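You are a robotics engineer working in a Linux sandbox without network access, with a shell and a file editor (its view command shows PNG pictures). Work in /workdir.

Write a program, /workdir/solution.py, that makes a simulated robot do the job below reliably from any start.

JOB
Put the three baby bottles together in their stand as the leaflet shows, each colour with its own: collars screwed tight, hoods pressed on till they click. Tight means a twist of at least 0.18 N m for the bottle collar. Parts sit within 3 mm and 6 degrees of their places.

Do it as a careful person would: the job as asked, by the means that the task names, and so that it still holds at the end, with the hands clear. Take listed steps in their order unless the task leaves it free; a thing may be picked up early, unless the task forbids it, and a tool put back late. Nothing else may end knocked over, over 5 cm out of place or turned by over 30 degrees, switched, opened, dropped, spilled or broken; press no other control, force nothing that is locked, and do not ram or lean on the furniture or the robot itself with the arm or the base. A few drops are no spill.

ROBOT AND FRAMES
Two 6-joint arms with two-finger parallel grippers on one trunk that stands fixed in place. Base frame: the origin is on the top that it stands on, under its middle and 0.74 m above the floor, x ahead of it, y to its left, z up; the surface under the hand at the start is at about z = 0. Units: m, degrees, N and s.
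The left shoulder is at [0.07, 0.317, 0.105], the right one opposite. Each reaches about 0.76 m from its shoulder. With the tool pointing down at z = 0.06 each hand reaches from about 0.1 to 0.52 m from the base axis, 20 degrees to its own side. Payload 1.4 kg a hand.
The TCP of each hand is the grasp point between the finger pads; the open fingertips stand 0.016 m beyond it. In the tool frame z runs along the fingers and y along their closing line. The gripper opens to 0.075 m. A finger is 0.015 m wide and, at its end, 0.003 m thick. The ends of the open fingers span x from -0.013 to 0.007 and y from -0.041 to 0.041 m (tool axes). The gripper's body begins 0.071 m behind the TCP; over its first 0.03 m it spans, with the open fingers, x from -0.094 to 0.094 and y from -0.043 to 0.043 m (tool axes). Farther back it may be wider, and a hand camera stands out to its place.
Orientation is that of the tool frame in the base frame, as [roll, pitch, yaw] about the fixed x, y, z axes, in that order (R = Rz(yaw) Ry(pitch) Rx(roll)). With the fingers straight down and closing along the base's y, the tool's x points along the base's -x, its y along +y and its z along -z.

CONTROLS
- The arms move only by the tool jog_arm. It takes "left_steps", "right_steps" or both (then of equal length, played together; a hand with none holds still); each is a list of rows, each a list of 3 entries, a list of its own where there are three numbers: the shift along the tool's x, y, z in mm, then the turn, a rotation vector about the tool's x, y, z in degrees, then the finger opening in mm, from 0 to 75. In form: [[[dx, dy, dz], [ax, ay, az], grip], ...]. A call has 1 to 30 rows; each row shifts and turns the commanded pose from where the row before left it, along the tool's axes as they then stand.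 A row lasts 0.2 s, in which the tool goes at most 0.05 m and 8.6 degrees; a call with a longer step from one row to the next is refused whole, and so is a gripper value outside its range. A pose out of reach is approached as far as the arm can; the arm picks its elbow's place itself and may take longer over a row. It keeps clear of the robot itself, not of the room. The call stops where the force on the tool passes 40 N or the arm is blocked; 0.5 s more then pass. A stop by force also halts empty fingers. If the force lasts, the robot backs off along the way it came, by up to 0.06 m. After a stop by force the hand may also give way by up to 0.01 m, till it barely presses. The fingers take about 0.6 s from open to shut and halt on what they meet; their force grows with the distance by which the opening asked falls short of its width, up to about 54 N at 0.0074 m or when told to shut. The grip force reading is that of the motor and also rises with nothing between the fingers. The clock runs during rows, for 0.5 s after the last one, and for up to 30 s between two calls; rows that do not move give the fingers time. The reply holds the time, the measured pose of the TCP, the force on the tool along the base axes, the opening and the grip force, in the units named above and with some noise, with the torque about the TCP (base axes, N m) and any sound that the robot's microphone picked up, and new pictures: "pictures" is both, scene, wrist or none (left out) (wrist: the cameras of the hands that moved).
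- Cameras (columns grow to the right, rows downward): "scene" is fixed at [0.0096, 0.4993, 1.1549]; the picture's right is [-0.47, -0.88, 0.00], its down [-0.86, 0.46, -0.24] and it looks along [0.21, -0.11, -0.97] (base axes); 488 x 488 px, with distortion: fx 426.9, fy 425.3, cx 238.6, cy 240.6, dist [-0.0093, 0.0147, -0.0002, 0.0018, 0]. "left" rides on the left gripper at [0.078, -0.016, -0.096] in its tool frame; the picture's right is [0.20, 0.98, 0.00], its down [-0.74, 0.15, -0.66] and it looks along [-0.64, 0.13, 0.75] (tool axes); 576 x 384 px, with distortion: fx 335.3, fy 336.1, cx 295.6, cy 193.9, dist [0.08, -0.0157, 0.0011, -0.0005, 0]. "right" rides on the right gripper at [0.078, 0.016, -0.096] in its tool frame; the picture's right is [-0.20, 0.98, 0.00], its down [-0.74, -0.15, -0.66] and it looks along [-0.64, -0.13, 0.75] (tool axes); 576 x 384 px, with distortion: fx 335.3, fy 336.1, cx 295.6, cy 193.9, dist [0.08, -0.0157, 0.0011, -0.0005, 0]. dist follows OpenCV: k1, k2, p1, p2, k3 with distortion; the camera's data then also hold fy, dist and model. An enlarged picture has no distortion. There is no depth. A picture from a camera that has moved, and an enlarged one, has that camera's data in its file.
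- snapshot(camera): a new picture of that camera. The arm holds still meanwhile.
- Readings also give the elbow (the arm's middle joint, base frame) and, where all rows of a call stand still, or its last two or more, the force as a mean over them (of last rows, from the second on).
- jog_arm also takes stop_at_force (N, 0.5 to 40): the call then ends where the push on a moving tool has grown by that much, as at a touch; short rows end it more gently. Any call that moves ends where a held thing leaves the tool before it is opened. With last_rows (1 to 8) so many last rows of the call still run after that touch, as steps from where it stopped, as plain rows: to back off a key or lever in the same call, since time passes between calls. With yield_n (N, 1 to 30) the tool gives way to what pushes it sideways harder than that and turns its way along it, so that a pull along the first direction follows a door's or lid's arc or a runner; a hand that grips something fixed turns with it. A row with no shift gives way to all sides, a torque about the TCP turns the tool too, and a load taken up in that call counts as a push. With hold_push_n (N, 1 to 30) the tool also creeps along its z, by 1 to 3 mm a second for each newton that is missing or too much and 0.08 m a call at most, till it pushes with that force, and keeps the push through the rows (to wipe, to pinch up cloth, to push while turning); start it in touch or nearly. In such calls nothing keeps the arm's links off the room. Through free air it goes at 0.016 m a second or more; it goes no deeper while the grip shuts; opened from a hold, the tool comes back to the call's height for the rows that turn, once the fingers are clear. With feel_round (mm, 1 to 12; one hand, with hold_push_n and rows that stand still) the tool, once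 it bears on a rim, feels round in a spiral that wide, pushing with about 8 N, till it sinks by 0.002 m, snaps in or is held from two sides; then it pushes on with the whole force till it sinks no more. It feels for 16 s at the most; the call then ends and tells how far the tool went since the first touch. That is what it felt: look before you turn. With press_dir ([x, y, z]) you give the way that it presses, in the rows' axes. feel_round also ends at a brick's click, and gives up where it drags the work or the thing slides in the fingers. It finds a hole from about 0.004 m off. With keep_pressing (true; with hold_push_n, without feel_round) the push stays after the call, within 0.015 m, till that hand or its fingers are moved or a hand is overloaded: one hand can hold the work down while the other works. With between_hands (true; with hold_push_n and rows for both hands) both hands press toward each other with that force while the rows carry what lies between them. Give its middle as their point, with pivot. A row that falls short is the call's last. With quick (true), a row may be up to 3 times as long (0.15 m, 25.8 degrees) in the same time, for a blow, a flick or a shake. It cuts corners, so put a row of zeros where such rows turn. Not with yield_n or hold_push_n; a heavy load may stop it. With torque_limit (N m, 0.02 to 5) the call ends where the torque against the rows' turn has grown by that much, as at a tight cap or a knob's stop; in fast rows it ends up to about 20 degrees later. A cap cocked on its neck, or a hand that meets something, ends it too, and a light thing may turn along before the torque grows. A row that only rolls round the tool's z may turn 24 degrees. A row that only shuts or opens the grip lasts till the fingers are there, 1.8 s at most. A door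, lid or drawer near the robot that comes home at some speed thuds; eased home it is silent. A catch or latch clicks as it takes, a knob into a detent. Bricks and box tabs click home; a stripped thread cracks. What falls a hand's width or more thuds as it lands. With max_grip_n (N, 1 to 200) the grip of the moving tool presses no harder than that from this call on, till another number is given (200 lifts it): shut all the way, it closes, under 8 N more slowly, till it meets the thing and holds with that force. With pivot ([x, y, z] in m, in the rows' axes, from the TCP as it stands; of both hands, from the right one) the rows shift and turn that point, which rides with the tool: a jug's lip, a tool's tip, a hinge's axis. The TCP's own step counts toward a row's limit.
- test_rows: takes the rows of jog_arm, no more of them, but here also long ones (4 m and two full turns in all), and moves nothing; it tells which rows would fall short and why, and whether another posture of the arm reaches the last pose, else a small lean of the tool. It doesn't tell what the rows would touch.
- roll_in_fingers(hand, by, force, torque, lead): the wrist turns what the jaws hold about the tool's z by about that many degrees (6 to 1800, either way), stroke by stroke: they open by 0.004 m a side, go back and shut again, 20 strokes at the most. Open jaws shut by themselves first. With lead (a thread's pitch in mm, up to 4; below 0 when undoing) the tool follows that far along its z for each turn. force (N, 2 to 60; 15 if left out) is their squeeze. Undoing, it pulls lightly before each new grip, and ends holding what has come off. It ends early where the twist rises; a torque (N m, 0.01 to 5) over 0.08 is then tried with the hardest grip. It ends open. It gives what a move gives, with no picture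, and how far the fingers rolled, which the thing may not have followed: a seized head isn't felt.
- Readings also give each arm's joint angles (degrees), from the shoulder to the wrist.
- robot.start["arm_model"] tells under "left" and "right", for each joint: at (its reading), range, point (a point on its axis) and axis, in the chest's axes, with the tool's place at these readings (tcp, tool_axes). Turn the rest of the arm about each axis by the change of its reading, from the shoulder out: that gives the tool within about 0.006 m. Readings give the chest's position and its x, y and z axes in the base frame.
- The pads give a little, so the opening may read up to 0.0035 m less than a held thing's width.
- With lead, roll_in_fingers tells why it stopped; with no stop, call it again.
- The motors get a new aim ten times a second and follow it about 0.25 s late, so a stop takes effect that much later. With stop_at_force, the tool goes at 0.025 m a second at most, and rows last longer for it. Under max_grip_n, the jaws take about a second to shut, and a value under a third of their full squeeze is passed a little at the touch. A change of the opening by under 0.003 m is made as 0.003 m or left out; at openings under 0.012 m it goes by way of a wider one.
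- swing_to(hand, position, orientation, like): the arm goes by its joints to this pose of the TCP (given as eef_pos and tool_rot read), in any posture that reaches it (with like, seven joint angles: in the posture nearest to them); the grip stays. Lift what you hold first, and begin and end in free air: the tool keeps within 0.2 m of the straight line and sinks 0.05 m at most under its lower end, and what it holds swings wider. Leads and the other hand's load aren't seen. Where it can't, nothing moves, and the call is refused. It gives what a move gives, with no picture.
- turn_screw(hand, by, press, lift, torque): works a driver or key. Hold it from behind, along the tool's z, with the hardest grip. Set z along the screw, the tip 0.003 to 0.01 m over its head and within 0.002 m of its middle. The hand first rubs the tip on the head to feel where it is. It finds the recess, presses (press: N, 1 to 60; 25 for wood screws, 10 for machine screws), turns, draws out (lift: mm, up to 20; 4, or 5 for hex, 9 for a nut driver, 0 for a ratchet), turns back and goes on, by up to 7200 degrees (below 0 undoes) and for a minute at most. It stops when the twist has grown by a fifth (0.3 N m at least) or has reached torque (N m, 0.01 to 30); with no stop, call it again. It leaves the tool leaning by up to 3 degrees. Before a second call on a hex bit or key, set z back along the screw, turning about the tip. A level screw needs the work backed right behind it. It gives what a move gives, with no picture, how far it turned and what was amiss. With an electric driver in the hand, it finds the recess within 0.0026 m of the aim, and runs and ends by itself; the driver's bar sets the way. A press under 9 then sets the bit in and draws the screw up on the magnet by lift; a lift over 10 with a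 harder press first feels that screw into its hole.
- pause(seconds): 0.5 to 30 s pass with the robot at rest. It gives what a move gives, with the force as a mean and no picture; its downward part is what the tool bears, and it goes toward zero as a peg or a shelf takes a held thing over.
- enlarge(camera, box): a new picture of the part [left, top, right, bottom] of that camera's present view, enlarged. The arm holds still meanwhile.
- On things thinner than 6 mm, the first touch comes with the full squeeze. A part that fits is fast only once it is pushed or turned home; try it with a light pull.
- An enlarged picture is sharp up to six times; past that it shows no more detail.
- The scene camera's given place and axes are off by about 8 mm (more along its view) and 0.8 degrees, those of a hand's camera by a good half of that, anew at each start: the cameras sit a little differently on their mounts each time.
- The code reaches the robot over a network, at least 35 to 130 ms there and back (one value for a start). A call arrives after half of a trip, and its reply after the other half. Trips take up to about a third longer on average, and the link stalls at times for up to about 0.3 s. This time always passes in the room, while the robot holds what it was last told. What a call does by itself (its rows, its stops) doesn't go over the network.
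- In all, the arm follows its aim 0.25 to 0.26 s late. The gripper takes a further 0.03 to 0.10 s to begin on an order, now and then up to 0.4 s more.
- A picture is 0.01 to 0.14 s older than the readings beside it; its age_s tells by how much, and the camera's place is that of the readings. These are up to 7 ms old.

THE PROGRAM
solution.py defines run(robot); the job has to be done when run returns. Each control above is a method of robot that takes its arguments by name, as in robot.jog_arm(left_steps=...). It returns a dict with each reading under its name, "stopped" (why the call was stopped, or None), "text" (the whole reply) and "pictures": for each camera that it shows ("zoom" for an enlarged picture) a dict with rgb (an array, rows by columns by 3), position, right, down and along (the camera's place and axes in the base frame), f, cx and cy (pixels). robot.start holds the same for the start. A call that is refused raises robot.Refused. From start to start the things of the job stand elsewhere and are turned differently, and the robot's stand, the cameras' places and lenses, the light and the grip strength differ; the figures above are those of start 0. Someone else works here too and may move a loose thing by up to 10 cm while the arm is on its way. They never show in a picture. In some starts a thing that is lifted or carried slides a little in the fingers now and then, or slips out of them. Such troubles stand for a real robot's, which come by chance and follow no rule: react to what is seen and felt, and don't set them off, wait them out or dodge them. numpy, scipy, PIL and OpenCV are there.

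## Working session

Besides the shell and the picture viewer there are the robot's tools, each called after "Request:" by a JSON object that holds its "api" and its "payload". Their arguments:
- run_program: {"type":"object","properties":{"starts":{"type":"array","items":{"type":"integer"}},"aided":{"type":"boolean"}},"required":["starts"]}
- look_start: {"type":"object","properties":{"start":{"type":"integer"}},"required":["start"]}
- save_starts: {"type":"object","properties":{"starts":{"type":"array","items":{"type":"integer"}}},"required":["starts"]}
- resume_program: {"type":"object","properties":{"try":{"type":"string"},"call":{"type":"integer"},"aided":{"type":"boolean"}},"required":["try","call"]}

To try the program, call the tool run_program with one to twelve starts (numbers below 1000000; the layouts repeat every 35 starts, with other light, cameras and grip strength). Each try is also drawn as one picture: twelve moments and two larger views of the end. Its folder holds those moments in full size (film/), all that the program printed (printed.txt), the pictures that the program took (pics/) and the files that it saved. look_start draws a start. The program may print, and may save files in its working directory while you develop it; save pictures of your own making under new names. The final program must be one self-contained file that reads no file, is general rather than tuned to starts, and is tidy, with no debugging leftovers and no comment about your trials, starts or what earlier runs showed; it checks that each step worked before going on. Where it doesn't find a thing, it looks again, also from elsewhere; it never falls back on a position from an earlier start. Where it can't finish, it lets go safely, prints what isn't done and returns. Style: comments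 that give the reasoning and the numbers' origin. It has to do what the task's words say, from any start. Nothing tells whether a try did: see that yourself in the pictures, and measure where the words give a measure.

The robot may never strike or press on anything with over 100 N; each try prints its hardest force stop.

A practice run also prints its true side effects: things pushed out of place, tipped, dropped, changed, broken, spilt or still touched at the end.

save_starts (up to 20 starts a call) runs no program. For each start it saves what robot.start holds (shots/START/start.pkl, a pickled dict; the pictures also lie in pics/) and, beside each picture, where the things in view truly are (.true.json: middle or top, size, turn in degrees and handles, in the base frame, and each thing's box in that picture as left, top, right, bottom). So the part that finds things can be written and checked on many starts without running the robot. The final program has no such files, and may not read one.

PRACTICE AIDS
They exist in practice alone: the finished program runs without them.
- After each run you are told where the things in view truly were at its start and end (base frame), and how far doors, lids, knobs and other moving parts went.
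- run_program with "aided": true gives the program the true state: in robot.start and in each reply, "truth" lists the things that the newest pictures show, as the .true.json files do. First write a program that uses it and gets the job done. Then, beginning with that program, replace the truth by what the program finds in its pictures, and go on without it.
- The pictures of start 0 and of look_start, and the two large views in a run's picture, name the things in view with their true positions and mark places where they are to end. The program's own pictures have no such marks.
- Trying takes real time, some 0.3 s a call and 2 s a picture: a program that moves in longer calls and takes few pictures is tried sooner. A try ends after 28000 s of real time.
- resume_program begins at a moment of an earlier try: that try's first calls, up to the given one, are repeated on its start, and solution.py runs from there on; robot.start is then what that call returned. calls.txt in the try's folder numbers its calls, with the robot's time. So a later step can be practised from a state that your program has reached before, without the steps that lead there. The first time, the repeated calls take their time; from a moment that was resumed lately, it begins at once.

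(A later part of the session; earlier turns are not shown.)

```bash
cd /workdir; cat src/45_arm.py src/47_hold.py
```

```text
# ------------------------------------------------------------------------------ driving an arm

# Measured on the joints: their stiffness (N m/rad), how far friction makes each trail its aim
# (a little under the mean, so as never to overdo it), and the most that it is off in free air.
STIFFNESS = np.array([350, 350, 350, 20, 12, 10])
FRICTION = rad([.03, .13, .1, .42, .36, .44])
SLOP = rad([.7, .8, 1, 1.4, 1, 1.1])


class Arm:
    """One arm. Poses and postures are the true ones, that is the readings put right by `faults`."""

    def __init__(self, robot, side):
        self.robot, self.side = robot, side
        self.faults = np.zeros(len(FAULT_SPREAD))
        self.faults[PLAY] = USUAL_PLAY
        self.slack = np.zeros(6)                    # which flank of its play each joint rests on
        self.drag = np.zeros(6)                     # which way its motor pulls against friction
        self.grip, self.heard, self.halt, self.wood = OPEN, "", None, None
        self.load, self.gripped = None, None        # the held part, and its pose when it was gripped
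        self.goal, self.shunned = None, []          # the posture that it works at, and those that led to trouble
        self.barred = []                            # postures at which its guard or a collision has stopped it
        self.read(robot.start)
        self.aim = self.motors.copy()               # the posture that the motors were last given
        p, R = forward(BASE[side], self.motors)
        place, axes = camera_pose(robot.start["pictures"][side])
        self.mount = R.T @ (place - p), R.T @ axes

    def read(self, reply):
        self.reply = reply
        self.heard += str(reply.get("heard") or "")
        j = self.reading("joint angles")
        self.motors = rad([j[0], j[1], j[3], j[4], j[5] - 90, j[6]])
        if self.side == "left":
            self.motors *= [-1, 1, 1, 1, -1, -1]
        # The pose is given more finely than the joint angles are.
        fine = inverse(BASE[self.side], self.reading("eef_pos"),
                       Rotation.from_euler("xyz", rad(self.reading("tool_rot"))).as_matrix())
        if abs(fine - self.motors).max() < .003:
            self.motors = fine
        self.opening = float(self.reading("opening"))

    def reading(self, name):
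        return np.array(self.reply[f"{self.side}_{name}"])

    def posture(self):
        return self.motors + joint_error(self.motors, self.slack, self.faults)

    def foot(self, faults=None):
        return BASE[self.side] + (self.faults if faults is None else faults)[..., FOOT]

    def pose(self):
        return forward(self.foot(), self.posture())

    def camera(self, faults=None):
        """The camera's true place and axes on the tool."""
        faults = self.faults if faults is None else faults
        return self.mount[0] + faults[..., MOUNT_SHIFT], turn(faults[..., MOUNT_TURN]) @ self.mount[1]

    def snapshot(self):
        return View(self, self.robot.snapshot(camera=self.side)["pictures"][self.side])

    def motors_for(self, q):
        return q - joint_error(q - self.faults[OFFSET], 0, self.faults)

    def leeway(self, q):
        """How far (rad) each posture of a stack is from the ends of the joints; -1 if there is none."""
        m = q - self.faults[OFFSET]
        room = np.minimum(m - LOWEST[self.side], HIGHEST[self.side] - m)
        room[..., 2] = np.minimum(room[..., 2], m[..., 2] - FOREARM_BEND - rad(12))     # arm stretched
        return np.nan_to_num(room.min(-1), nan=-1)

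    def bars(self, q):
        """Which postures of a stack are near one at which it has been stopped."""
        return (norm(q[..., None, :] - np.reshape(self.barred, (-1, 6)), axis=-1) < .3).any(-1)

    def balls(self):
        return hand_balls(self.side, max(self.opening, self.grip), self.load)

    def play(self, aims, rest=2, **options):
        """Send the motors through these postures; True if nothing stopped them."""
        way, before = [self.aim], self.motors
        for aim in aims:
            if np.isnan(aim).any():
                raise Trouble(f"the {self.side} arm does not reach")
            way += list(steps_between(way[-1], aim, .048, rad(8.3)))
        way = np.array(way + rest * way[-1:])
        p, R = forward(0, way)
        back = R[:-1].swapaxes(1, 2)
        rows = [[shift.tolist(), angle.tolist(), 1000 * self.grip] for shift, angle in
                zip(1000 * apply(back, np.diff(p, axis=0)), deg(turn_of(back @ R[1:])))]
        for first in range(0, len(rows), 30):
            try:
                self.read(self.robot.jog_arm(**{f"{self.side}_steps": rows[first:first + 30]}, **options))
            except self.robot.Refused as refusal:
                self.aim = way[first]
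                raise Trouble(f"the robot refused a move: {refusal}")
            self.halt = self.reply["stopped"] or "out of reach" * ("out of reach" in self.reply["text"])
            if self.halt:
                break
        if "row's line" in self.halt:               # after a touch the aim stays on the way, else it is the posture
            way = np.linspace(way[:-1], way[1:], 16, axis=1).reshape(-1, 6)
            way = way[:1 + norm(forward(0, way)[0] - forward(0, self.motors)[0], axis=1).argmin()]
        elif self.halt:
            way = self.motors[None]
        for step in np.diff(way, axis=0):
            self.drag = np.clip(self.drag + step / FRICTION, -1, 1)
        self.aim, self.drag = way[-1], self.drag * (len(way) > 1)
        # A joint rests on the flank that its last sizeable move pushed it to.
        way = np.array([before, *way[1:]])
        for j in range(6):
            far = np.nonzero(abs(way[:, j] - self.motors[j]) > SLOP[j])[0]
            moved = self.motors[j] - way[far[-1] if len(far) else 0, j]
            self.slack[j] = np.clip(self.slack[j] - moved / rad(.12), -1, 1)
        return not self.halt

    def expect(self, through):
        if not through:
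            raise Trouble(f"the {self.side} arm was {self.halt}")

    def follow(self, corners):
        """Go through true postures in free air, each joint straight from one to the next."""
        aims = [self.aim]
        for q in corners:
            aims += list(steps_between(aims[-1], self.motors_for(q), .046, rad(8)))
        # Half steps at both ends keep the start and the stop soft.
        if len(aims) > 3:
            aims = [aims[0], .6 * aims[0] + .4 * aims[1], *aims[1:-1], .3 * aims[-2] + .7 * aims[-1], aims[-1]]
        self.expect(self.play(aims[1:]))
        self.rebase()

    def rebase(self):
        """Rows are steps from an aim that no reading tells, and a stop blurs it. In free air it leads
        the motors by about their friction, so the idea of it is drawn that way."""
        self.aim = self.aim - .6 * (self.aim - self.motors - FRICTION * self.drag)

    def slide(self, p, R, step=.015, **options):
        """Move straight to a pose, `step` in each row; True if nothing stopped it."""
        now, (p0, R0) = self.posture(), self.pose()
        w = turn_of(R @ R0.T)
        t = np.linspace(0, 1, int(max(norm(p - p0) / step, norm(w) / min(6 * step, .12))) + 2)[1:, None]
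        q = inverse(self.foot(), p0 + t * (p - p0), turn(t * w) @ R0)
        if self.leeway(q).min() < -.02:
            raise Trouble(f"the {self.side} arm does not reach")
        # The motors' lag behind their aim is carried along, or the tool would swerve by as much,
        # and a joint that turns back first has to cross its friction and its play.
        lag, sense = self.aim - self.motors_for(now), np.sign(np.diff(q, axis=0, prepend=now[None]))
        crossing = FRICTION * (sense - self.drag) + self.faults[PLAY] * (sense + self.slack)
        lag = lag + t * (np.clip(lag, -SLOP, SLOP) - lag) + crossing * ramp(abs(q - now), rad(.03), rad(.15))
        return self.play(self.motors_for(q) + lag, **options)

    def settle(self, p, R, within=.0009, tries=4):
        """Slide to a pose again and again, till the readings say that the tool is there. Every move
        lands some 0.4 mm off at random, so the height, which matters least, is judged mildly."""
        for _ in range(tries):
            now, R_now = self.pose()
            if norm((now - p) * [1, 1, .4]) < within and norm(turn_of(R_now.T @ R)) < 20 * within:
                break
            self.expect(self.slide(p, R, .012, rest=1))

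    def yielding(self, q, point, force):
        """How far the joints give in these postures while a point on the tool pushes down. Aiming
        beyond by just that makes the push upright; a deeper aim alone would push along the hand."""
        p, R = forward(self.foot(), q)
        return -force * jacobian(self.foot(), q, p + R @ point)[..., 2] / STIFFNESS

    def set_grip(self, opening, force=200):
        """The jaws may begin late and overshoot on rubber, so this waits till they stand still."""
        self.grip = opening
        self.play([], max_grip_n=force)
        for _ in range(3):
            before = self.opening
            if opening > .02 and abs(before - opening) < .002:
                break
            self.play([], rest=1)
            if abs(before - self.opening) < .0005:
                break


# ------------------------------------------------------------------------------ ways to hold a part
# A grip is the part's pose in tool axes. The jaws close across its axis, which passes between the
# pads at `height` and is leant against the tool by some angle: at 0 the tool comes straight from
# above, at positive leans its camera hangs low beside the part and sees it from the side.

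Handling = namedtuple("Handling", "heights lowest force leans best seat clear entry drop")
# heights: where it may be gripped (m), best first. Gripped below `lowest`, it can't be put in its seat.
# force: of the grip (N), gentle on rubber and thin plastic.
# leans, best: the leans (degrees) at which the part is put in its seat, and the one preferred.
# seat: its foot's height over the ring's or bottle's. Over that seat: the height at which it clears
# what stands there, at which it enters its close fit, and at which it is let go (below 0: pushed).
# The fingertips stand up to 9 mm below a vent's flange, so it is let go before they meet the
# bottle's mouth, and its cone guides it in.
HANDLING = {"bottle": Handling((.068, .045, .016), .038, 20, (10, 60), 18, .001, .036, .022, -.002),
            "vent": Handling((.075, .036, .012), .06, 15, (-70, 70), 35, .0405, .078, .014, .01),
            "teat": Handling((.031,), 0, 12, (10, 50), 25, .1195, .018, .004, 0),
            "collar": Handling((.0135, .005), 0, 30, (10, 45), 25, .1045, .059, .0175, -.002),
            "hood": Handling((.028, .038, .007), .018, 20, (10, 50), 25, .118, .046, .007, -.003)}
PADS = np.array([-.002, 0, .007])                   # the middle of the fingers' flat ends
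TIPS = np.array([.005, 0, .016])                    # their leading edge
SPARE, SNUG = .017, .009                            # the jaws open this much wider than the part; in a nook, this
LIFT = .05                                          # parts are neared and lifted over this height
AZIMUTHS = rad(np.arange(0, 360, 10))
FEASIBLE = .15                                      # see `ease`: 1.5 degrees of joint, 2 mm of space


def grip_on(part, lean, height=None, pads=PADS):
    axis = about(1, rad(lean)) @ -UP
    return Thing(part.kind, part.colour, pads - (height or HANDLING[part.kind].heights[0]) * axis, axis)


def lean_of(grip):
    return deg(np.arctan2(-grip.axis[0], -grip.axis[2]))


def height_of(grip):
    return (PADS - grip.place) @ grip.axis


def width_of(grip):
    bulk = BULK[grip.kind]
    return 2 * next((r for r, _, top in bulk if 1000 * height_of(grip) < top), bulk[-1][0]) / 1000


def fits_hand(grip):
    """Whether the part keeps clear of the palm, and of the fingers where it is wider than at the pads."""
    balls = hand_balls("left", width_of(grip))
    return Room([grip]).gap(balls[:, :3], balls[:, 3]) > -.0015


def lowest_finger(R, opening):
    """How far the fingers reach below the TCP."""
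    balls = FINGER_BALLS + [0, opening / 2, 0, 0]
    return (balls[:, 3] + abs(R[..., 2, 1:2]) * balls[:, 1] - R[..., 2, ::2] @ balls[:, :3:2].T).max(-1)


def tool_for(grip, place, axis, R):
    """The tool's pose, turned as little from R as may be, that has the gripped part at this pose."""
    R = swing(R @ grip.axis, axis) @ R
    return place - R @ grip.place, R


def upward(R):
    """The nearest way to straight up that leaves a part midway between open jaws."""
    return unit(UP - R[..., 1] * R[..., 2:, 1])


def ease(arm, room, grip, places, axes, rise, opening=None):
    """How easily the hand has this grip on a part at these poses, and `rise` above them, for each
    turn round the part's axis: 1 with 10 degrees of each joint and 15 mm of space to spare, 0 with
    none. Returns that and the tool's axes."""
    R = frame(axes)[:, None] @ about(2, AZIMUTHS) @ swing(grip.axis, UP)
    p = places[:, None] - R @ grip.place
    postures = [inverse(arm.foot(), p + lift * upward(R), R) for lift in (0, rise)]
    score = np.minimum(*map(arm.leeway, postures)) / rad(10)
    score = np.minimum(score, (.6 - abs(R[..., 2, 1])) / .15)       # jaws within 35 degrees of level
    opening = width_of(grip) + SPARE if opening is None else opening
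    shut = hand_balls(arm.side, width_of(grip))[:2 * len(FINGER_BALLS)]      # nothing else may come between
    # Where the fingers would reach below the part they can grip it up to 5 mm higher.
    bottoms = np.array([[Thing(grip.kind, None, *pose).lowest()[2]] for pose in zip(places, axes)])
    score = np.minimum(score, (p[..., 2] - lowest_finger(R, opening) - bottoms + .006) / .006)
    hand = hand_balls(arm.side, opening)
    for q, balls in zip(postures, (np.r_[hand, shut], hand)):
        possible = score > FEASIBLE
        if possible.any():
            gaps = room.gap_at(arm.foot(), q[possible], balls)
            score[possible] = np.minimum(score[possible], gaps / .015)
    for q in arm.shunned:
        halved = np.minimum(score, (np.minimum(score, 1) + FEASIBLE) / 2)
        score = np.where(norm(postures[1] - q, axis=-1) < .4, halved, score)
    score = np.where(arm.bars(np.array(postures)).any(0), 0, score)
    # Among easy ones, the roomier is taken, with level jaws, a straight wrist and an elbow not quite folded.
    elbow, wrist = np.nan_to_num(postures[0][..., 2]), np.nan_to_num(postures[0][..., 4])
    folded = ramp(elbow, rad(130), rad(150))
    liking = .05 * np.minimum(score, 2) - .3 * abs(R[..., 2, 1]) - .1 * abs(wrist) - .2 * folded
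    return np.clip(score, 0, 1) * (1 + liking), R


def lookouts(arm):
    """Postures, drawn at random, in which the camera looks down past raised fingers."""
    q = CHANCE.uniform(rad([-110, -35, 50, 25, -55, -110]), rad([110, 55, 135, 82, 55, 110]), (60000, 6))
    p, R = forward(arm.foot(), q)
    eye, looking = p + R @ arm.mount[0], R @ arm.mount[1][:, 2]
    return q[(looking[:, 2] < -.45) & (p[:, 2] > .16) & (eye[:, 2] > .19) & (eye[:, 2] < .38)][:2500]
```

```bash
cd /workdir; cat src/50_job.py; sed -n 1,300p src/60_job.py
```

```text
# ------------------------------------------------------------------------------ looking about

class Scout:
    """Moves the arms through the room and keeps the picture of it up to date."""

    def __init__(self, robot):
        self.arms = [Arm(robot, side) for side in SIDES]
        self.world, self.table = World(self.arms), Table()
        self.lookouts = {arm: lookouts(arm) for arm in self.arms}
        self.open_view = {arm: View(arm, robot.start["pictures"][arm.side]) for arm in self.arms}
        self.busy, self.eyes, self.stacks = None, [], {}
        # Till the survey knows better, a standing bottle may be anywhere and the walls are near.
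        self.pegs, self.leaflet, self.wall, self.floor = [], (.45, -1, 1), -.6, .125
        self.area = np.stack(np.meshgrid(np.arange(.02, .64, .04), np.arange(-.84, .9, .04), [.02]), -1).reshape(-1, 3)

    def room(self, arm, but=()):
        """The room as this arm finds it, with the other one parked."""
        other = self.arms[arm is self.arms[0]]
        (joints, axes, _), tip = chain(other.foot(), PARKED[other.side]), forward(other.foot(), PARKED[other.side])[0]
        rods = [(0 * UP, UP, .045), (0 * UP, .14 * UP, .07), (joints[4], tip, .1)]      # the camera's mast; that hand
        for base in BASE.values():                  # each arm's post, and its foot plate with the guard's margin
            rods += [(base, base + .1 * UP, LINK), (base - [0, .125, 0], base + [0, .125, 0], .052)]
        rods += [(joints[1] - .055 * axes[1], joints[1] + .055 * axes[1], .05)]
        rods += [(a, b, .055) for a, b in zip(joints[1:4], joints[2:5])]
        things = [t for t in self.world.things if not t.holder and t not in but]
        return Room(things, self.pegs, rods, self.leaflet, self.wall, self.floor)

    def park(self):
        if self.busy:
            self.busy.follow(route(self.busy, PARKED[self.busy.side], self.room(self.busy)))
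        self.busy = None

    def go(self, arm, q):
        if arm is not self.busy:
            self.park()
        self.busy = arm
        arm.follow(route(arm, q, self.room(arm)))

    def look(self, arm):
        covered = [part for stack in self.stacks.values() for part in stack[2:-1]]
        return self.world.study(arm.snapshot().developed(), covered)

    def face(self, arms, points, need, thing=None):
        """Bring a camera to where it shows the most of the points, each counted by its need, and from
        another side than the last looks. Returns that arm; the need of what it shows is cut."""
        choices = []
        for arm in arms:
            q, view, room = self.lookouts[arm], self.open_view[arm], self.room(arm, [thing])
            (p, R), (place, axes) = forward(arm.foot(), q), arm.camera()
            eyes = p + R @ place
            rays = np.float32(points[need > .01]) - np.float32(eyes[:, None])
            local = rays @ np.float32(R @ axes)
            clearing = cv2.distanceTransform(np.uint8(~view.finger_mask()), cv2.DIST_L2, 0)
            shows = ramp(sample(clearing, view.pixel(local)) * local[..., 2] / view.f, .012, .05 if thing else .035)
            shows *= ramp(-norm(rays, axis=-1), -.55, -.15 if thing else -.3)
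            gain = shows @ need[need > .01] / (1 + .08 * norm(q - arm.posture(), axis=1))
            gain *= 1 if arm is self.busy else .6   # changing arms takes a while
            for eye in self.eyes[-8:]:
                gain *= .3 + .7 * ramp(norm(eyes - eye, axis=1), .03, .14)
            if thing:                               # neither end on nor grazing
                slant = deg(np.arccos(abs(unit(rays[:, 0]) @ thing.axis)))
                gain *= ramp(slant, 5, 35) * ramp(-unit(rays[:, 0])[:, 2], .2, .6)
            best = np.argsort(-gain * (arm.leeway(q) > .03))[:400]
            best = best[room.gap_at(arm.foot(), q[best], hand_balls(arm.side, OPEN)) > .03]
            if thing and len(best):
                sight = eyes[best, None] + rays[best] * np.linspace(.3, .92, 12)[:, None]
                gain[best] *= .3 + .7 * ramp(room.gap(sight, 0), .005, .025)
            choices += [(gain[i], arm, q[i], eyes[i], shows[i]) for i in best]
        for _, arm, q, eye, shows in sorted(choices, key=lambda choice: -choice[0])[:1]:
            self.eyes.append(eye)
            arm.grip = OPEN
            self.go(arm, q)
            need[need > .01] *= 1 - .6 * shows
            return arm
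        raise Trouble("no place to look from")

    def inspect(self, thing, arm=None):
        arm = arm or min(self.arms, key=lambda a: norm(thing.place - a.foot()) - .08 * (a is self.busy))
        return self.look(self.face([arm], thing.middle()[None], np.ones(1), thing))

    def best(self, colour, kind):
        """The loose things of a sort, the surest first."""
        things = [t for t in self.world.things if (t.colour, t.kind) == (colour, kind) and not t.seated]
        return sorted(things, key=lambda t: -min(t.credit, 1.3 * SURE) - t.best)

    def survey(self):
        """Calibrate both arms, and find the stand, the parts and what else is in the way."""
        for arm in self.arms:
            # The wrist is near the end of its range, so the hand leans outward as it rises.
            (p, R), pitch_axis = arm.pose(), chain(0, arm.posture())[1][1]
            arm.slide(p + (.2 - p[2]) * UP, turn(rad(-22) * pitch_axis) @ R, .03)
            arm.follow([PARKED[arm.side]])
        views, (x, y, _) = [], self.area.T
        for arm in self.arms:
            need, own = 1. * (x > .15) * (x < .52) * (abs(y - arm.foot()[1] / 3) < .33), []
            while len(own) < 6:
                own.append(self.face([arm], self.area, need).snapshot())
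            arm.wood = wood_tint(own)
            self.world.learn_mount(own)
            for view in own:
                self.world.study(view.developed())
            views += own

        def sweep(need, enough, most):
            for _ in range(most):
                if enough():
                    break
                doubtful = [t.middle() for t in self.world.things if t.credit < SURE]
                points, needs = np.array([*self.area, *doubtful]), np.r_[need, [6] * len(doubtful)]
                arm = self.face(self.arms, points, needs)
                views.append(arm.snapshot())
                self.world.study(views[-1].developed())
                need[:] = np.maximum(needs[:len(need)], .02 * (need > 0))

        rings = {(colour, "ring") for colour in COLOURS}
        sweep(1. * (x > .15) * (abs(y) < .45), lambda: not rings & self.world.missing(), 20)
        if rings & self.world.missing():
            raise Trouble("the stand was not found")
        self.stacks = {colour: self.best(colour, "ring")[:1] for colour in COLOURS}
        for ring, in self.stacks.values():
            ring.seated = True
        # The boards lie on either side of the stand, the leaflet behind it, a wall beyond the right board.
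        middle = np.mean([ring.place[1] for ring, in self.stacks.values()])
        self.wall, self.leaflet = min(middle - .75, -.6), (.45, middle - .31, middle + .31)
        self.area = self.area[abs(y - middle - .02) < .58]
        need = 1. * (norm(self.area[:, None] - list(BASE.values()), axis=-1).min(1) > .09)
        sweep(need, lambda: (need > .45).mean() < .04 and not self.world.missing(), 45)
        for view in views:
            self.table.add(view.developed())
        self.leaflet = self.world.leaflet = self.table.leaflet(middle)
        self.world.weed()
        sweep(need, lambda: not self.world.missing(), 15)
        self.pegs, self.floor = self.table.pegs(self.world.things, self.leaflet), BOARD
        for thing in [t for t in self.world.things if t.credit <= SURE and not t.seated]:
            if (thing.colour, thing.kind) not in self.world.missing():
                self.world.remove(thing)

    def find(self, colour, kind, skip=0):
        """A loose part of this sort, just seen from near by. One that is gone is sought where it
        was first, and then all over the table."""
        need = np.full(len(self.area), .05)
        for looks in range(30):
            parts = self.best(colour, kind)
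            if looks > 5:                           # something may have knocked it over
                self.world.dropped.add((colour, kind))
            if not parts:
                for place in self.world.last_seen.pop((colour, kind), []):
                    need += np.exp(-norm(self.area[:, :2] - place[:2], axis=1) ** 2 / .12 ** 2)
                need /= need.max()
                self.look(self.face(self.arms, self.area, need))
                continue
            part = parts[skip % len(parts)]
            score = self.inspect(part).get(part)
            if score is None:
                part.credit -= .15
            unsure = self.world.two_faced(part) and part.sense < (.15 if kind == "bottle" else .08)
            if score and part in self.world.things and part.credit > SURE and not unsure:
                return part
        raise Trouble(f"no {colour} {kind} found")


# ------------------------------------------------------------------------------ the job

# The leaflet's order. A stack is a ring and what stands in it.
PARTS = ("bottle", "vent", "teat", "collar", "hood")
PITCH, TIGHT = .003, .0975                          # the thread's pitch, and the tight collar's foot over the bottle's
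BULB, PINCH = .0122, .0095                          # a teat's bulb, and the opening asked to hold it with some 10 N
ATTEMPTS = 16                                       # for each part in one round; a change of grip counts as one


def base_of(stack, kind):
    return stack[0] if kind == "bottle" else stack[:2][-1]


def seat_of(stack, kind):
    """Where the foot of a part belongs. The parts of a stack are tied in the filter, so the top
    one, which was seen last, tells as well as any."""
    return np.r_[stack[-1].place[:2], base_of(stack, kind).place[2] + HANDLING[kind].seat]


class Planner(Scout):
    """Chooses arms and grips."""

    def seating(self, arm, grip, stack):
        """The ease of putting a part in its seat with this grip, and the tool's axes for it."""
        how, lean = HANDLING[grip.kind], lean_of(grip)
        if not how.leans[0] - 10 < lean < how.leans[1] + 10 or height_of(grip) < how.lowest:
            return 0, None
        score, R = ease(arm, self.room(arm, stack), grip, (seat_of(stack, grip.kind) + how.drop * UP)[None],
                        UP[None], how.clear - how.drop)
        outside = max(how.leans[0] - lean, lean - how.leans[1], 0)
        liking = 1 - abs(abs(lean) - how.best) / 200 - .2 * (lean < 0) - outside / 25
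        return score.max() * liking, R[0, score.argmax()]

    def relays(self, part, stack):
        """Poses on bare wood in which the part could be put down to be gripped anew, and how
        easily it would get to its seat from each."""
        long = part.kind in ("bottle", "vent")
        spots = np.array([np.r_[spot, 0] for spot in self.table.spots(.06 if long else .04)]).reshape(-1, 3)
        others = np.array([t.middle() for t in self.world.things if t is not part and not t.holder])
        reach = norm(spots[:, None] - list(BASE.values()), axis=-1).min(1)
        alone = norm(spots[:, None, :2] - others[:, :2], axis=-1).min(1) > .1
        spots = spots[(reach > .17) & (reach < .5) & (spots[:, 0] > .14) & (spots[:, 0] < self.leaflet[0] - .08)
                      & (spots[:, 1] > self.wall + .2) & alone]
        if not len(spots):
            raise Trouble("no free place on the table")
        chosen = [spots[norm(spots - stack[0].place, axis=1).argmin()]]
        while len(chosen) < min(len(spots), 12):    # spread out, but near the stand for choice
            apart = norm(spots[:, None] - chosen, axis=-1).min(1)
            chosen.append(spots[np.argmax(apart / (.15 + norm(spots - stack[0].place, axis=1)) ** 2)])
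        # On its side a part may roll. Let go at a tilt, it rights itself: this keeps within three
        # quarters of the angle at which its middle would be over its foot's edge. A vent can't
        # stand, and let go with its tube a little raised it drops onto its side.
        axes = tilted(LYING.get(part.kind, 90), 16)
        if part.kind == "vent":
            axes, ends = axes + tilted(105, 16), np.arange(32) % 16
        else:
            for tilt in range(0, {"bottle": 15, "hood": 45}.get(part.kind, 60), 15):
                axes += tilted(tilt, 12 if tilt else 1)
            ends = np.minimum(np.arange(len(axes)), 16)                 # the pose in which each comes to rest
        poses = [Thing(part.kind, part.colour, 0 * UP, axis) for axis in axes]
        places = np.array(chosen)[:, None] - [pose.middle() * [1, 1, 0] + pose.lowest()[2] * UP for pose in poses]
        axes = np.broadcast_to(axes, places.shape)
        resting = [x[:, :ends.max() + 1].reshape(-1, 3) for x in (places, axes)]
        # From a pose that leads nowhere it is at least within easy reach for another change of grip.
        onward = .14 - .1 * norm(resting[0] - [.3, stack[0].place[1], 0], axis=1) + .02 * resting[1][:, 2]
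        for arm in self.arms:
            for grip in (grip_on(part, lean) for lean in range(-65, 66, 10)):
                final = self.seating(arm, grip, stack)[0]
                if final > FEASIBLE:
                    score = ease(arm, self.room(arm, [part]), grip, *resting, LIFT)[0].max(1)
                    onward = np.maximum(onward, np.minimum(score, final))
        onward = onward.reshape(len(chosen), -1)[:, ends]
        onward *= np.interp(axes[..., 2], *(([-.25, 0], [.4, 1]) if long else ([0, .7, .97, 1], [.3, .5, .7, 1])))
        return places.reshape(-1, 3), axes.reshape(-1, 3), onward.ravel()

    def relay(self, arm, grip, part, relays):
        """The best of these poses for a grip: its worth, place, axis and the tool's axes."""
        places, axes, onward = relays
        score, R = ease(arm, self.room(arm, [part]), grip, places, axes, LIFT)
        worth = np.minimum(score, onward[:, None] + .1 * score * onward[:, None]) * (score > FEASIBLE)
        i, j = np.unravel_index(worth.argmax(), worth.shape)
        return worth[i, j], places[i], axes[i], R[i, j]

    def choose_grip(self, part, stack, spare=SPARE):
        """The arm, grip, tool's axes and spare opening that take the part to its seat, or else to a
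        relay; None if none do."""
        picks = []
        for arm in self.arms:
            room = self.room(arm, [part])
            for rank, height in enumerate(HANDLING[part.kind].heights):
                for grip in filter(fits_hand, (grip_on(part, lean, height) for lean in range(-145, 146, 5))):
                    opening = width_of(grip) + spare
                    score, R = ease(arm, room, grip, part.place[None], part.axis[None], LIFT, opening)
                    if score.max() > FEASIBLE:
                        picks.append((score.max() * .8 ** rank, arm, grip, R[0, score.argmax()]))
        picks.sort(key=lambda pick: -pick[0])

        def both(first, second):
            return (min(first, second) + .1 * (first + second)) * (second > 0)

        finals = [self.seating(arm, grip, stack)[0] for _, arm, grip, _ in picks]
        worths = [both(pick[0], final * (final > FEASIBLE + .05)) for pick, final in zip(picks, finals)]
        if picks and max(worths) < .5:
            relays, tried = self.relays(part, stack), set()
            for i, (score, arm, grip, _) in enumerate(picks):
                sort = arm, round(lean_of(grip) / 15), round(height_of(grip), 2)
                if sort not in tried and (len(tried) < 16 or max(worths) <= 0):
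                    tried.add(sort)
                    worths[i] = max(worths[i], .6 * both(score, self.relay(arm, grip, part, relays)[0]))
        if max(worths, default=0) > 0:
            return *picks[np.argmax(worths)][1:], spare
        return self.choose_grip(part, stack, SNUG) if spare > SNUG else None

    def choose_push(self, part, dragging=False):
        """The arm, the tool's axes, and the start and end of a push with the shut fingertips that
        takes a part a few centimetres toward more room and easier reach. Pushes are drawn at random.
        With no room behind the part, the fingertips come down on it or into it and drag it."""
        n = 6000
        way, heading, roll = about(2, CHANCE.uniform(0, 2 * np.pi, (3, n)))
        way, R = way[..., 0], heading @ about(1, np.pi - CHANCE.uniform(0, rad(65), n)) @ roll
        height = part.highest() - .009 if dragging else max(part.lowest()[2], 0) + .012
        middle = np.r_[part.middle()[:2], height] - R @ TIPS
        starts = middle - CHANCE.uniform(.025, .08, (n, 1)) * way * (not dragging)
        ends = middle + (.05 if dragging else .02) * way
        own = part_balls(part)
        tracks = own[:, :3] + np.array([0, .015, .03, .045])[:, None, None, None] * way[:, None]
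        choices = []
        for arm in self.arms:
            room, rest = self.room(arm, [part] * dragging), self.room(arm, [part])
            balls, gaps = hand_balls(arm.side, 0), rest.gap(tracks, own[:, 3])
            q = inverse(arm.foot(), np.array([starts + LIFT * upward(R), starts, ends]), R)
            usable = (arm.leeway(q).min(0) > .08) & (abs(R[:, 2, 1]) < .6) & (gaps.min(0) > min(gaps[0, 0], 0) - .002)
            for i in np.nonzero(usable & ~arm.bars(q).any(0))[0][:400]:
                free = min(*room.gap_at(arm.foot(), q[:2, i], balls), *rest.gap_at(arm.foot(), q[2:, i], balls))
                if free > .004:
                    # The hands reach best about 0.33 m from their feet.
                    far = abs(norm(tracks[-1, i, 0] - list(BASE.values()), axis=1).min() - .33)
                    choices.append((gaps[-1, i] + min(free, .01) - .6 * far - .2 * norm(ends[i] - starts[i]),
                                    arm, R[i], starts[i], ends[i]))
        if choices:
            return max(choices, key=lambda choice: choice[0])[1:]
        if dragging:
            raise Trouble(f"no grip on the {part}, and no way to push it")
        return self.choose_push(part, True)

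    def choose_stroke(self, stack):
        """The arm and grip with the widest free swing round the collar: also the azimuths of its
        start and end, and one between them at which the hand can come down."""
        collar, choices = stack[-1], []
        places = stack[1].place + np.outer([HANDLING["collar"].seat, TIGHT], UP)
        for arm in self.arms:
            room = self.room(arm, stack)
            for lean in range(10, 45, 5):
                grip = grip_on(collar, lean)
                free = ease(arm, room, grip, places, np.array([UP, UP]), 0, OPEN)[0].min(0) > .35
                way_in = ease(arm, room, grip, places[:1], UP[None], LIFT, OPEN)[0][0]
                for i in np.nonzero(free & (way_in > FEASIBLE))[0]:
                    ahead, back = (min(np.cumprod(np.roll(free, -i)[:0:-1][::way]).sum(), 8) for way in (-1, 1))
                    choices.append((ahead + back + 4 * way_in[i] - lean / 10 + 2 * (arm is self.busy),
                                    arm, grip, AZIMUTHS[i] + rad(10) * np.array([ahead, 0, -back])))
        if not choices:
            raise Trouble(f"no room to turn the {collar}")
        return max(choices, key=lambda choice: choice[0])[1:]


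class Job(Planner):
    def __init__(self, robot):
        super().__init__(robot)
        self.fast = set()                           # collars that are tight and hoods that have clicked
        self.attempts = Counter()                   # by colour and stage
        self.serving = None                         # the colour that is being worked on

    # -------------------------------------------------------------------------- picking and placing

    def hover(self, arm, p, R, rise, extra=.02):
        """Go to `rise` above a pose, or somewhat higher if the arm reaches."""
        q = inverse(arm.foot(), p + np.linspace(rise, rise + extra, 5)[:, None] * upward(R), R)
        good = (arm.leeway(q) > .05) & (self.room(arm).gap_at(arm.foot(), np.nan_to_num(q), arm.balls()) > .005)
        if arm.leeway(q[:1]) < 0:
            raise Trouble(f"the {arm.side} arm does not reach")
        arm.goal = q[0]
        self.go(arm, q[np.nonzero(good)[0].max(initial=0)])

    def lift(self, arm, rise):
        """Rise by as much of this as the arm can."""
        p, R = arm.pose()
        lifts = np.arange(.005, rise + .001, .005)
        reached = np.cumprod(arm.leeway(inverse(arm.foot(), p + lifts[:, None] * upward(R), R)) > .015).sum()
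        if reached:
            arm.expect(arm.slide(p + lifts[reached - 1] * upward(R), R))
            arm.rebase()

    def lower(self, arm, p, R, step, force):
        """Go down to a pose, or to a touch; returns how far short that is. The joints' friction can
        feel like a touch, but only once."""
        for _ in range(2):
            through = arm.slide(p, R, step, stop_at_force=force)
            short = (arm.pose()[0] - p)[2]
            if short < (.004 if through else .002):
                break
            arm.expect(through or "row's line" in arm.halt)
        return short

    def holds(self, arm, grip):
        # The pads give by up to 3.5 mm. Empty jaws go to the opening asked and rest there with no force.
        return -.006 < arm.opening - width_of(grip) < .004 and arm.reading("gripper_force") > 2

    def pick(self, part, arm, grip, R, spare):
        arm.grip, ground = width_of(grip) + spare, 0

        def pose():
            p, R_now = tool_for(grip, part.place, part.axis, R)
            # Of slanting jaws the lower one has to touch first: the upper one would roll the part out.
            p = p + .006 * R_now[2, 1] * R_now[:, 1]
            dig = max(part.lowest()[2] + .001 + lowest_finger(R_now, arm.grip), ground) - p[2]
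            # The fingertips reach 9 mm beyond the middle of the pads: any higher, they would miss the axis.
            if dig > .0095:
                raise Trouble(f"the fingers do not get down round the {part}")
            return p + max(dig, 0) * upward(R_now), R_now

        def check(may_be_dark):
            for _ in range(3):
                before = part.middle()
                if self.look(arm).get(part) == 0 and not may_be_dark or part not in self.world.things:
                    arm.goal = None
                    raise Trouble(f"the {part} is no longer where it was")
                if norm(part.middle() - before) < .005:
                    break

        self.hover(arm, *pose(), LIFT)
        check(False)
        p, R = pose()                               # the close look may have moved it toward something
        way = inverse(arm.foot(), p + np.linspace(0, LIFT, 4)[:, None] * upward(R), R)
        if self.room(arm, [part]).gap_at(arm.foot(), way, arm.balls()).min() < -.001:
            raise Trouble(f"no room for the hand round the {part}")
        arm.settle(p + (LIFT - .01) * upward(R), R, .002, 2)
        self.lower(arm, p, R, .012, 12)
        touched = bool(arm.halt)                    # the table or a board, whose friction would keep the jaws open
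        check(True)                                 # it now lies in the hand's shadow
        ground = (arm.pose()[0][2] + .001) * touched
        arm.settle(*pose(), .0012, 2)
        arm.set_grip(PINCH * (part.kind == "teat"), HANDLING[part.kind].force)
        if not self.holds(arm, grip):
            raise Trouble(f"the grip on the {part} failed at {1000 * arm.opening:.0f} mm")
        # The jaws have centred it and turned it square to themselves. A teat's bulb gives, and all of it with it.
        held, height = part.within(*arm.pose()), height_of(grip)
        axis = unit(held.axis * [1, 0, 1])
        dent = np.array([0, np.sqrt(np.clip(1 - arm.opening / BULB, .01, .3)), 0]) * (part.kind == "teat")
        arm.gripped = Thing(part.kind, part.colour, held.at(height) * [1, 0, 1] - height * axis, axis, dent)
        arm.load = part
        self.world.renew(part, arm.gripped, .002, rad(4), arm)
        if part.colour in COLOURS:                  # there is only one of it
            for twin in self.best(part.colour, part.kind):
                if twin is not part:
                    self.world.remove(twin)
        self.lift(arm, LIFT + .02)
        self.watch(arm)

    def watch(self, arm, stack=()):
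        """Look at the held part, which may have slid in the fingers, and at the stack below it. All
        pictures show the part alike and share their errors, so each starts from the grip as taken."""
        part = arm.load
        for shift, tilt in ((.0015, 4), (.006, 12)):
            if not self.holds(arm, arm.gripped):
                raise Trouble(f"the {part} has slipped")
            self.world.renew(part, arm.gripped, np.array([shift, .0007, shift]), rad(tilt), arm)
            shown = self.look(arm)
            if shown.get(part) != 0:
                break
        if tilt > 4 and (shown.get(part) or 0) > .7:
            arm.gripped = copy(part)
        if stack and shown.get(part) == 0:
            raise Trouble(f"the {part} does not lie in the fingers as it did")
        if stack and stack[-1].credit < 0 and not shown.get(stack[-1]):
            raise Trouble(f"the {stack[-1]} is no longer where it was")

    def release(self, arm, place, axis):
        """The held part is expected to come to rest like this."""
        part, arm.load = arm.load, None
        self.world.renew(part, Thing(part.kind, part.colour, place, axis), .003, rad(6))
        part.credit, part.best, part.sense = 1.9 * SURE, 0, .15

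    def let_go(self, arm, place, axis, rise):
        self.release(arm, place, axis)
        arm.set_grip(width_of(arm.gripped) + SPARE)
        self.lift(arm, rise)

    def set_down(self, arm, stack):
        part = arm.load
        worth, place, axis, R = self.relay(arm, part, part, self.relays(part, stack))
        if worth <= 0:
            raise Trouble(f"no place to put the {part} down")
        self.hover(arm, *tool_for(part, place, axis, R), LIFT)
        self.watch(arm)
        p, R = tool_for(part, place, axis, R)
        p[2] = max(p[2], lowest_finger(R, arm.opening + SPARE) + .002)
        arm.settle(p + .012 * UP, R, .0015, 3)
        self.lower(arm, p - .0015 * UP, R, .004, 6)
```

```bash
cd /workdir; sed -n 300,640p src/60_job.py
```

```text
        self.lower(arm, p - .0015 * UP, R, .004, 6)
        down = part.carried(*arm.pose())
        if axis[2] < .9:
            self.world.dropped.add((part.colour, part.kind))
        if axis[2] > .5:
            down.place[2], down.axis = down.lowest()[2], UP
        self.let_go(arm, down.place, down.axis, LIFT + .02)
        self.look(arm)

    def nudge(self, part):
        arm, R, start, end = self.choose_push(part)
        arm.set_grip(0, 10)
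        self.hover(arm, start, R, LIFT)
        short = self.lower(arm, start, R, .006, 6)
        if short < .014:                            # if they have come down on the part, they keep some weight on it
            arm.slide(end + max(short - .004, 0) * UP, R, .006, stop_at_force=10)
        self.world.dropped.add((part.colour, part.kind))
        self.world.lose(part)
        self.lift(arm, LIFT + .02)

    def put(self, arm, stack, R):
        """Lower the held part into its seat, steering by pictures that show both."""
        part, how = arm.load, HANDLING[arm.load.kind]

        def pose(rise):
            return tool_for(part, seat_of(stack, part.kind) + rise * UP, UP, R)

        def line_up(rise, within):
            for _ in range(4):
                self.watch(arm, stack)
                held = part.carried(*arm.pose())
                off = held.place - seat_of(stack, part.kind) - rise * UP
                if norm(off[:2]) < within and abs(off[2]) < .003 and angle_between(held.axis, UP) < rad(2):
                    break
                arm.settle(*pose(rise), .8 * within, 3)

        self.hover(arm, *pose(0), how.clear)
        line_up(how.clear, .0025)
        for _ in range(3):
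            arm.settle(*pose(how.entry + .004), .0015, 2)
            line_up(how.entry + .004, .001 if part.kind in ("collar", "hood", "teat") else .0014)
            short = self.lower(arm, *pose(how.drop), .004, 8) + min(how.drop, 0)
            if short < .004:
                return self.let_go(arm, seat_of(stack, part.kind), UP, max(how.clear, LIFT) + .015)
            self.world.shake(stack[1:] or stack, np.array([.001, .001, 0]) * (len(stack) > 1))
            self.lift(arm, how.entry + .006 - short)
        raise Trouble(f"the {part} does not go in")

    def sits(self, part, stack):
        """Whether the part is upright on the stack's axis at the height of its seat."""
        # A hood rests a little high till it is pressed.
        height, sunk = HANDLING[part.kind].seat + .002 * (part.kind == "hood"), .004 if part.kind == "hood" else .003
        if len(stack) > 1:
            self.world.shake(stack[1:], np.array([.0008, .0008, 0]))
        for attempt in range(4):
            shown = self.inspect(part) if attempt or not self.busy else self.look(self.busy)
            if part not in self.world.things:
                return False
            if shown.get(part) == 0 and attempt:
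                self.world.shake([part], .003, rad(8))
            elif shown.get(part):
                off = part.middle() - base_of(stack, part.kind).at(height + MIDDLE[part.kind])
                # The task allows 3 mm and 6 degrees; a single look has to show it well within that.
                misfit = max(norm(off[:2]) / .003, abs(off[2]) / sunk, angle_between(part.axis, UP) / rad(6))
                if misfit < (.65 if attempt == 0 else 1):
                    return True
                if attempt > 1:
                    break
        return False

    def add_part(self, stack):
        """Take the stack's next part one stage on: to its seat, or to where it can be gripped better."""
        kind = PARTS[len(stack) - 1]
        colour = {"vent": "blue", "teat": "beige"}.get(kind, stack[0].colour)
        attempts = self.attempts[stack[0].colour, len(stack)]

        def on_top():
            return next((t for t in self.best(colour, kind) if norm(t.place - seat_of(stack, kind)) < .035), None)

        def accept(part):
            if not part or not self.sits(part, stack):
                return False
            self.world.tie(part, base_of(stack, kind), HANDLING[kind].seat,
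                           [.001, .001, .003 if kind in ("collar", "hood") else .0004], rad(.7))
            part.seated = True
            stack.append(part)
            print(f"{part} placed")
            return True

        carried_over = self.busy and self.busy.load
        if not carried_over:
            if accept(on_top()):
                return
            part = on_top() or self.find(colour, kind, attempts)
            choice = self.choose_grip(part, stack)
            if not choice:                          # perched in its seat, or wedged against something
                return self.push_down(part, stack, [7]) if part is on_top() else self.nudge(part)
            self.pick(part, *choice)
        arm, part = self.busy, self.busy.load
        score, R = self.seating(arm, part, stack)
        # After trouble with a part in the hand, a new grip is tried every other time.
        if part.kind != kind or score < FEASIBLE or carried_over and attempts % 2 == 0:
            return self.set_down(arm, stack)
        arm.heard = ""
        self.put(arm, stack, R)
        if kind == "hood" and "snap" in arm.heard:
            self.fast.add(part)
        if not accept(part):
            raise Trouble(f"the {part} does not sit in its place")

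    # -------------------------------------------------------------------------- screwing and pressing

    def screw(self, stack):
        """Turn the collar on in strokes. The bottle spins freely in its ring and is held only by the
        friction under its foot, about 0.02 N m for each newton of push: so the push is the clutch."""
        bottle, collar = stack[1], stack[-1]
        arm, grip, (start, way_in, end) = self.choose_stroke(stack)

        def poses(a, b):
            R = about(2, np.linspace(a, b, int(abs(b - a) / rad(7)) + 2)[1:]) @ swing(grip.axis, UP)
            return collar.place - R @ grip.place, R

        def pose(a):
            return [x[-1] for x in poses(a, a)]

        def swing_round(a, b):
            arm.expect(arm.play(arm.motors_for(inverse(arm.foot(), *poses(a, b))), rest=1))

        arm.grip = OPEN
        self.hover(arm, *pose(way_in), LIFT, .01)
        self.look(arm)
        arm.expect(arm.slide(*pose(way_in), .012))
        azimuth, turned, since_down, stops = way_in, 0, 0, 0
        while True:
            swing_round(azimuth, start)
            azimuth = start
            self.world.shake([collar], np.array([0, 0, .001]))
            self.world.shake(stack[1:], np.array([.0005, .0005, 0]))
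            self.look(arm)
            # The collar comes down by 7 mm in all. One that jams high up is cocked on its thread.
            high = collar.place[2] - bottle.place[2] - TIGHT
            down = high < .0025
            since_down *= down
            if down and stops >= 2 or since_down > rad(900) or turned > rad(2200) or stops >= 5:
                break
            arm.settle(*pose(start), .0012, 2)
            arm.set_grip(0, 32)
            if not self.holds(arm, grip):
                raise Trouble(f"the grip on the {collar} failed")
            p, R = poses(start, end)
            p[:, 2] = arm.pose()[0][2] - np.linspace(0, PITCH * (start - end) / (2 * np.pi), len(p))
            q = np.array([arm.posture(), *inverse(arm.foot(), p, R)])
            pushing = arm.motors_for(q) + arm.yielding(q, PADS, 18 if since_down < rad(450) else 25)
            arm.play([(arm.aim + pushing[0]) / 2, pushing[0]], rest=1)
            through = arm.play(pushing[1:], rest=1, torque_limit=.25)
            stroke = max(-turn_of(arm.pose()[1] @ pose(start)[1].T)[2], 0)
            azimuth, turned, since_down = start - stroke, turned + stroke, since_down + stroke
            stops = stops + 1 if "torque" in arm.halt else 0
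            if through:
                arm.play([arm.motors_for(q[-1])], rest=0)
            arm.set_grip(OPEN)
        swing_round(azimuth, way_in)
        self.lift(arm, LIFT + .015)
        if not (down and stops >= 2):
            raise Trouble(f"the {collar} does not get tight")
        self.fast.add(collar)
        print(f"{collar} tight")

    def push_down(self, part, stack, forces):
        """Press on a part's top with shut fingertips, so that no hard grip has to carry the push.
        The forces are tried in turn till it clicks."""
        top, choices = BULK[part.kind][-1][2] / 1000, []
        for arm in self.arms:
            room = self.room(arm, [*stack, part])
            for lean in range(15, 50, 5):
                grip = grip_on(part, lean, top, TIPS)
                score, R = ease(arm, room, grip, (part.at(top) - top * UP)[None], UP[None], .015, 0)
                choices.append((score.max() - lean / 200 + .2 * (arm is self.busy), arm, R[0, score.argmax()]))
        _, arm, R = max(choices, key=lambda choice: choice[0])
        self.hover(arm, part.at(top) - R @ TIPS, R, .015, .01)
        self.look(arm)
        arm.set_grip(0, 10)
        p = part.at(top) - R @ TIPS
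        arm.settle(p + .004 * UP, R, .001, 3)
        arm.heard = ""
        arm.slide(p - .001 * UP, R, .004)
        for force in forces:
            q = inverse(arm.foot(), np.r_[p[:2], arm.pose()[0][2]], R)
            through = arm.play([arm.motors_for(q) + arm.yielding(q, TIPS, force)], rest=3)
            if "snap" in arm.heard or not through:
                break
        arm.play([arm.motors_for(q)], rest=0)
        if "snap" in arm.heard:
            self.fast.add(part)
        self.lift(arm, .025)
        arm.set_grip(OPEN)
        if part in self.world.things:
            self.world.shake([part], np.array([.0005, .0005, .002]), 0 if part.seated else rad(6))

    def press(self, stack):
        hood = stack[-1]
        self.push_down(hood, stack, (7, 13, 19, 25, 30, 34))        # push fits take 5 to about 25 N
        if hood not in self.fast:
            raise Trouble(f"the {hood} did not click")
        print(f"{hood} clicked")

    # -------------------------------------------------------------------------- the whole

    def recover(self, trouble):
        """After any trouble: note a lost part, open an empty hand and get it out of the thick."""
        print(f"trouble: {trouble}")
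        for arm in self.arms:
            arm.shunned += [] if arm.goal is None else [arm.goal]
            arm.goal = None
        arm = self.busy
        if not arm:
            return
        # The same grip would be stopped again. Seats can't be moved, so the way to them is not barred.
        if arm.halt and not arm.load:
            arm.barred.append(arm.posture())
        arm.play([arm.motors])
        if arm.load and not self.holds(arm, arm.gripped):
            part = arm.load
            self.world.dropped.add((part.colour, part.kind))
            seat = seat_of(self.stacks[self.serving], part.kind)
            if norm((part.carried(*arm.pose()).place - seat)[:2]) < .015:
                self.release(arm, seat, UP)         # it may have fallen into its place
            else:
                self.world.lose(part)
                arm.load = None
        if not arm.load and arm.grip <= PINCH:
            arm.set_grip(min(arm.opening + SPARE, OPEN))
        if self.room(arm).gap_at(arm.foot(), arm.posture()[None], arm.balls()) < .02:
            self.back_out(arm)

    def back_out(self, arm):
        """Rise out of the thick. If the robot's guard or a joint's end bars the straight way up, rise
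        in small steps that lean at random, and come no nearer to anything."""
        goal = arm.pose()[0][2] + LIFT - .01
        with suppress(Trouble):
            self.lift(arm, LIFT)
        for _ in range(12):
            (p, R), room = arm.pose(), self.room(arm)
            if p[2] > goal:
                return
            places = p + CHANCE.normal([0, 0, .012], [.005, .005, .003], (100, 3))
            q = inverse(arm.foot(), places, turn(CHANCE.normal(0, rad(4), (100, 3))) @ R)
            q = np.array([arm.posture(), *q[arm.leeway(q) > .015]])
            gaps = room.gap_at(arm.foot(), q, arm.balls())
            steps = q[1:][gaps[1:] > min(gaps[0], .01) - .001]
            if not len(steps):
                return
            with suppress(Trouble):
                arm.follow(steps[:1])

    def stage(self, stack):
        """From 1 for the bare ring to 6; a half less while the collar or the hood is loose."""
        return len(stack) - .5 * (stack[-1].kind in ("collar", "hood") and stack[-1] not in self.fast)

    def open_steps(self):
        """The stage, the attempts so far and the colour of each stack that can still be worked on."""
        steps = []
        for colour, stack in self.stacks.items():
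            top = stack[-1]
            if top.credit < 0 and top.kind not in ("ring", "collar") and top not in self.fast:
                stack.pop()                         # missed in several pictures: it is checked anew
                top.seated, top.credit = False, 1.9 * SURE
            stage = self.stage(stack)
            if stage < 6 and self.attempts[colour, stage] < ATTEMPTS:
                steps.append((stage, self.attempts[colour, stage], colour))
        return steps

    def assemble(self):
        """Do each of the leaflet's steps for all three bottles before the next. Only a part that
        has used up its attempts is passed over."""
        self.attempts.clear()
        for arm in self.arms:
            arm.barred.clear()
        while True:
            steps = self.open_steps()
            if self.busy and self.busy.load:        # the part in the hand comes first
                steps = [step for step in steps if step[2] == self.serving]
                if not steps:
                    self.empty_hand()
                    continue
            if not steps:
                return
            stage, _, self.serving = min(steps)
            try:
                {4.5: self.screw, 5.5: self.press}.get(stage, self.add_part)(self.stacks[self.serving])
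            except Trouble as trouble:
                self.recover(trouble)
            self.attempts[self.serving, stage] += 1
            for arm in self.arms:
                arm.goal = None

    def empty_hand(self):
        """Put down a part that can't be fitted; as a last resort, on whatever is below it."""
        arm = self.busy
        for _ in range(3):
            try:
                if arm.load:
                    self.set_down(arm, self.stacks[self.serving])
            except Trouble as trouble:
                self.recover(trouble)
        if arm.load:
            p, R = arm.pose()
            with suppress(Trouble):
                self.lower(arm, p - arm.load.carried(p, R).lowest()[2] * UP, R, .01, 6)
            down = arm.load.carried(*arm.pose())
            with suppress(Trouble):
                self.let_go(arm, down.place, down.axis, LIFT)

    def report(self):
        for colour in COLOURS:
            stage = self.stage(self.stacks[colour]) if self.stacks else 1
            step = {4.5: "tightening the collar", 5.5: "pressing the hood on"}.get(stage)
            print(f"{colour} bottle done" if stage == 6 else
                  f"not done: the {colour} bottle, from {step or 'fitting the ' + PARTS[int(stage) - 1]} on")


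def run(robot):
    job = Job(robot)
    try:
        job.survey()
        for _ in range(2):                          # what was in the way in one round may be gone in the next
            job.assemble()
    except Trouble as trouble:
        job.recover(trouble)
    with suppress(Trouble):
        job.park()
    job.report()
```

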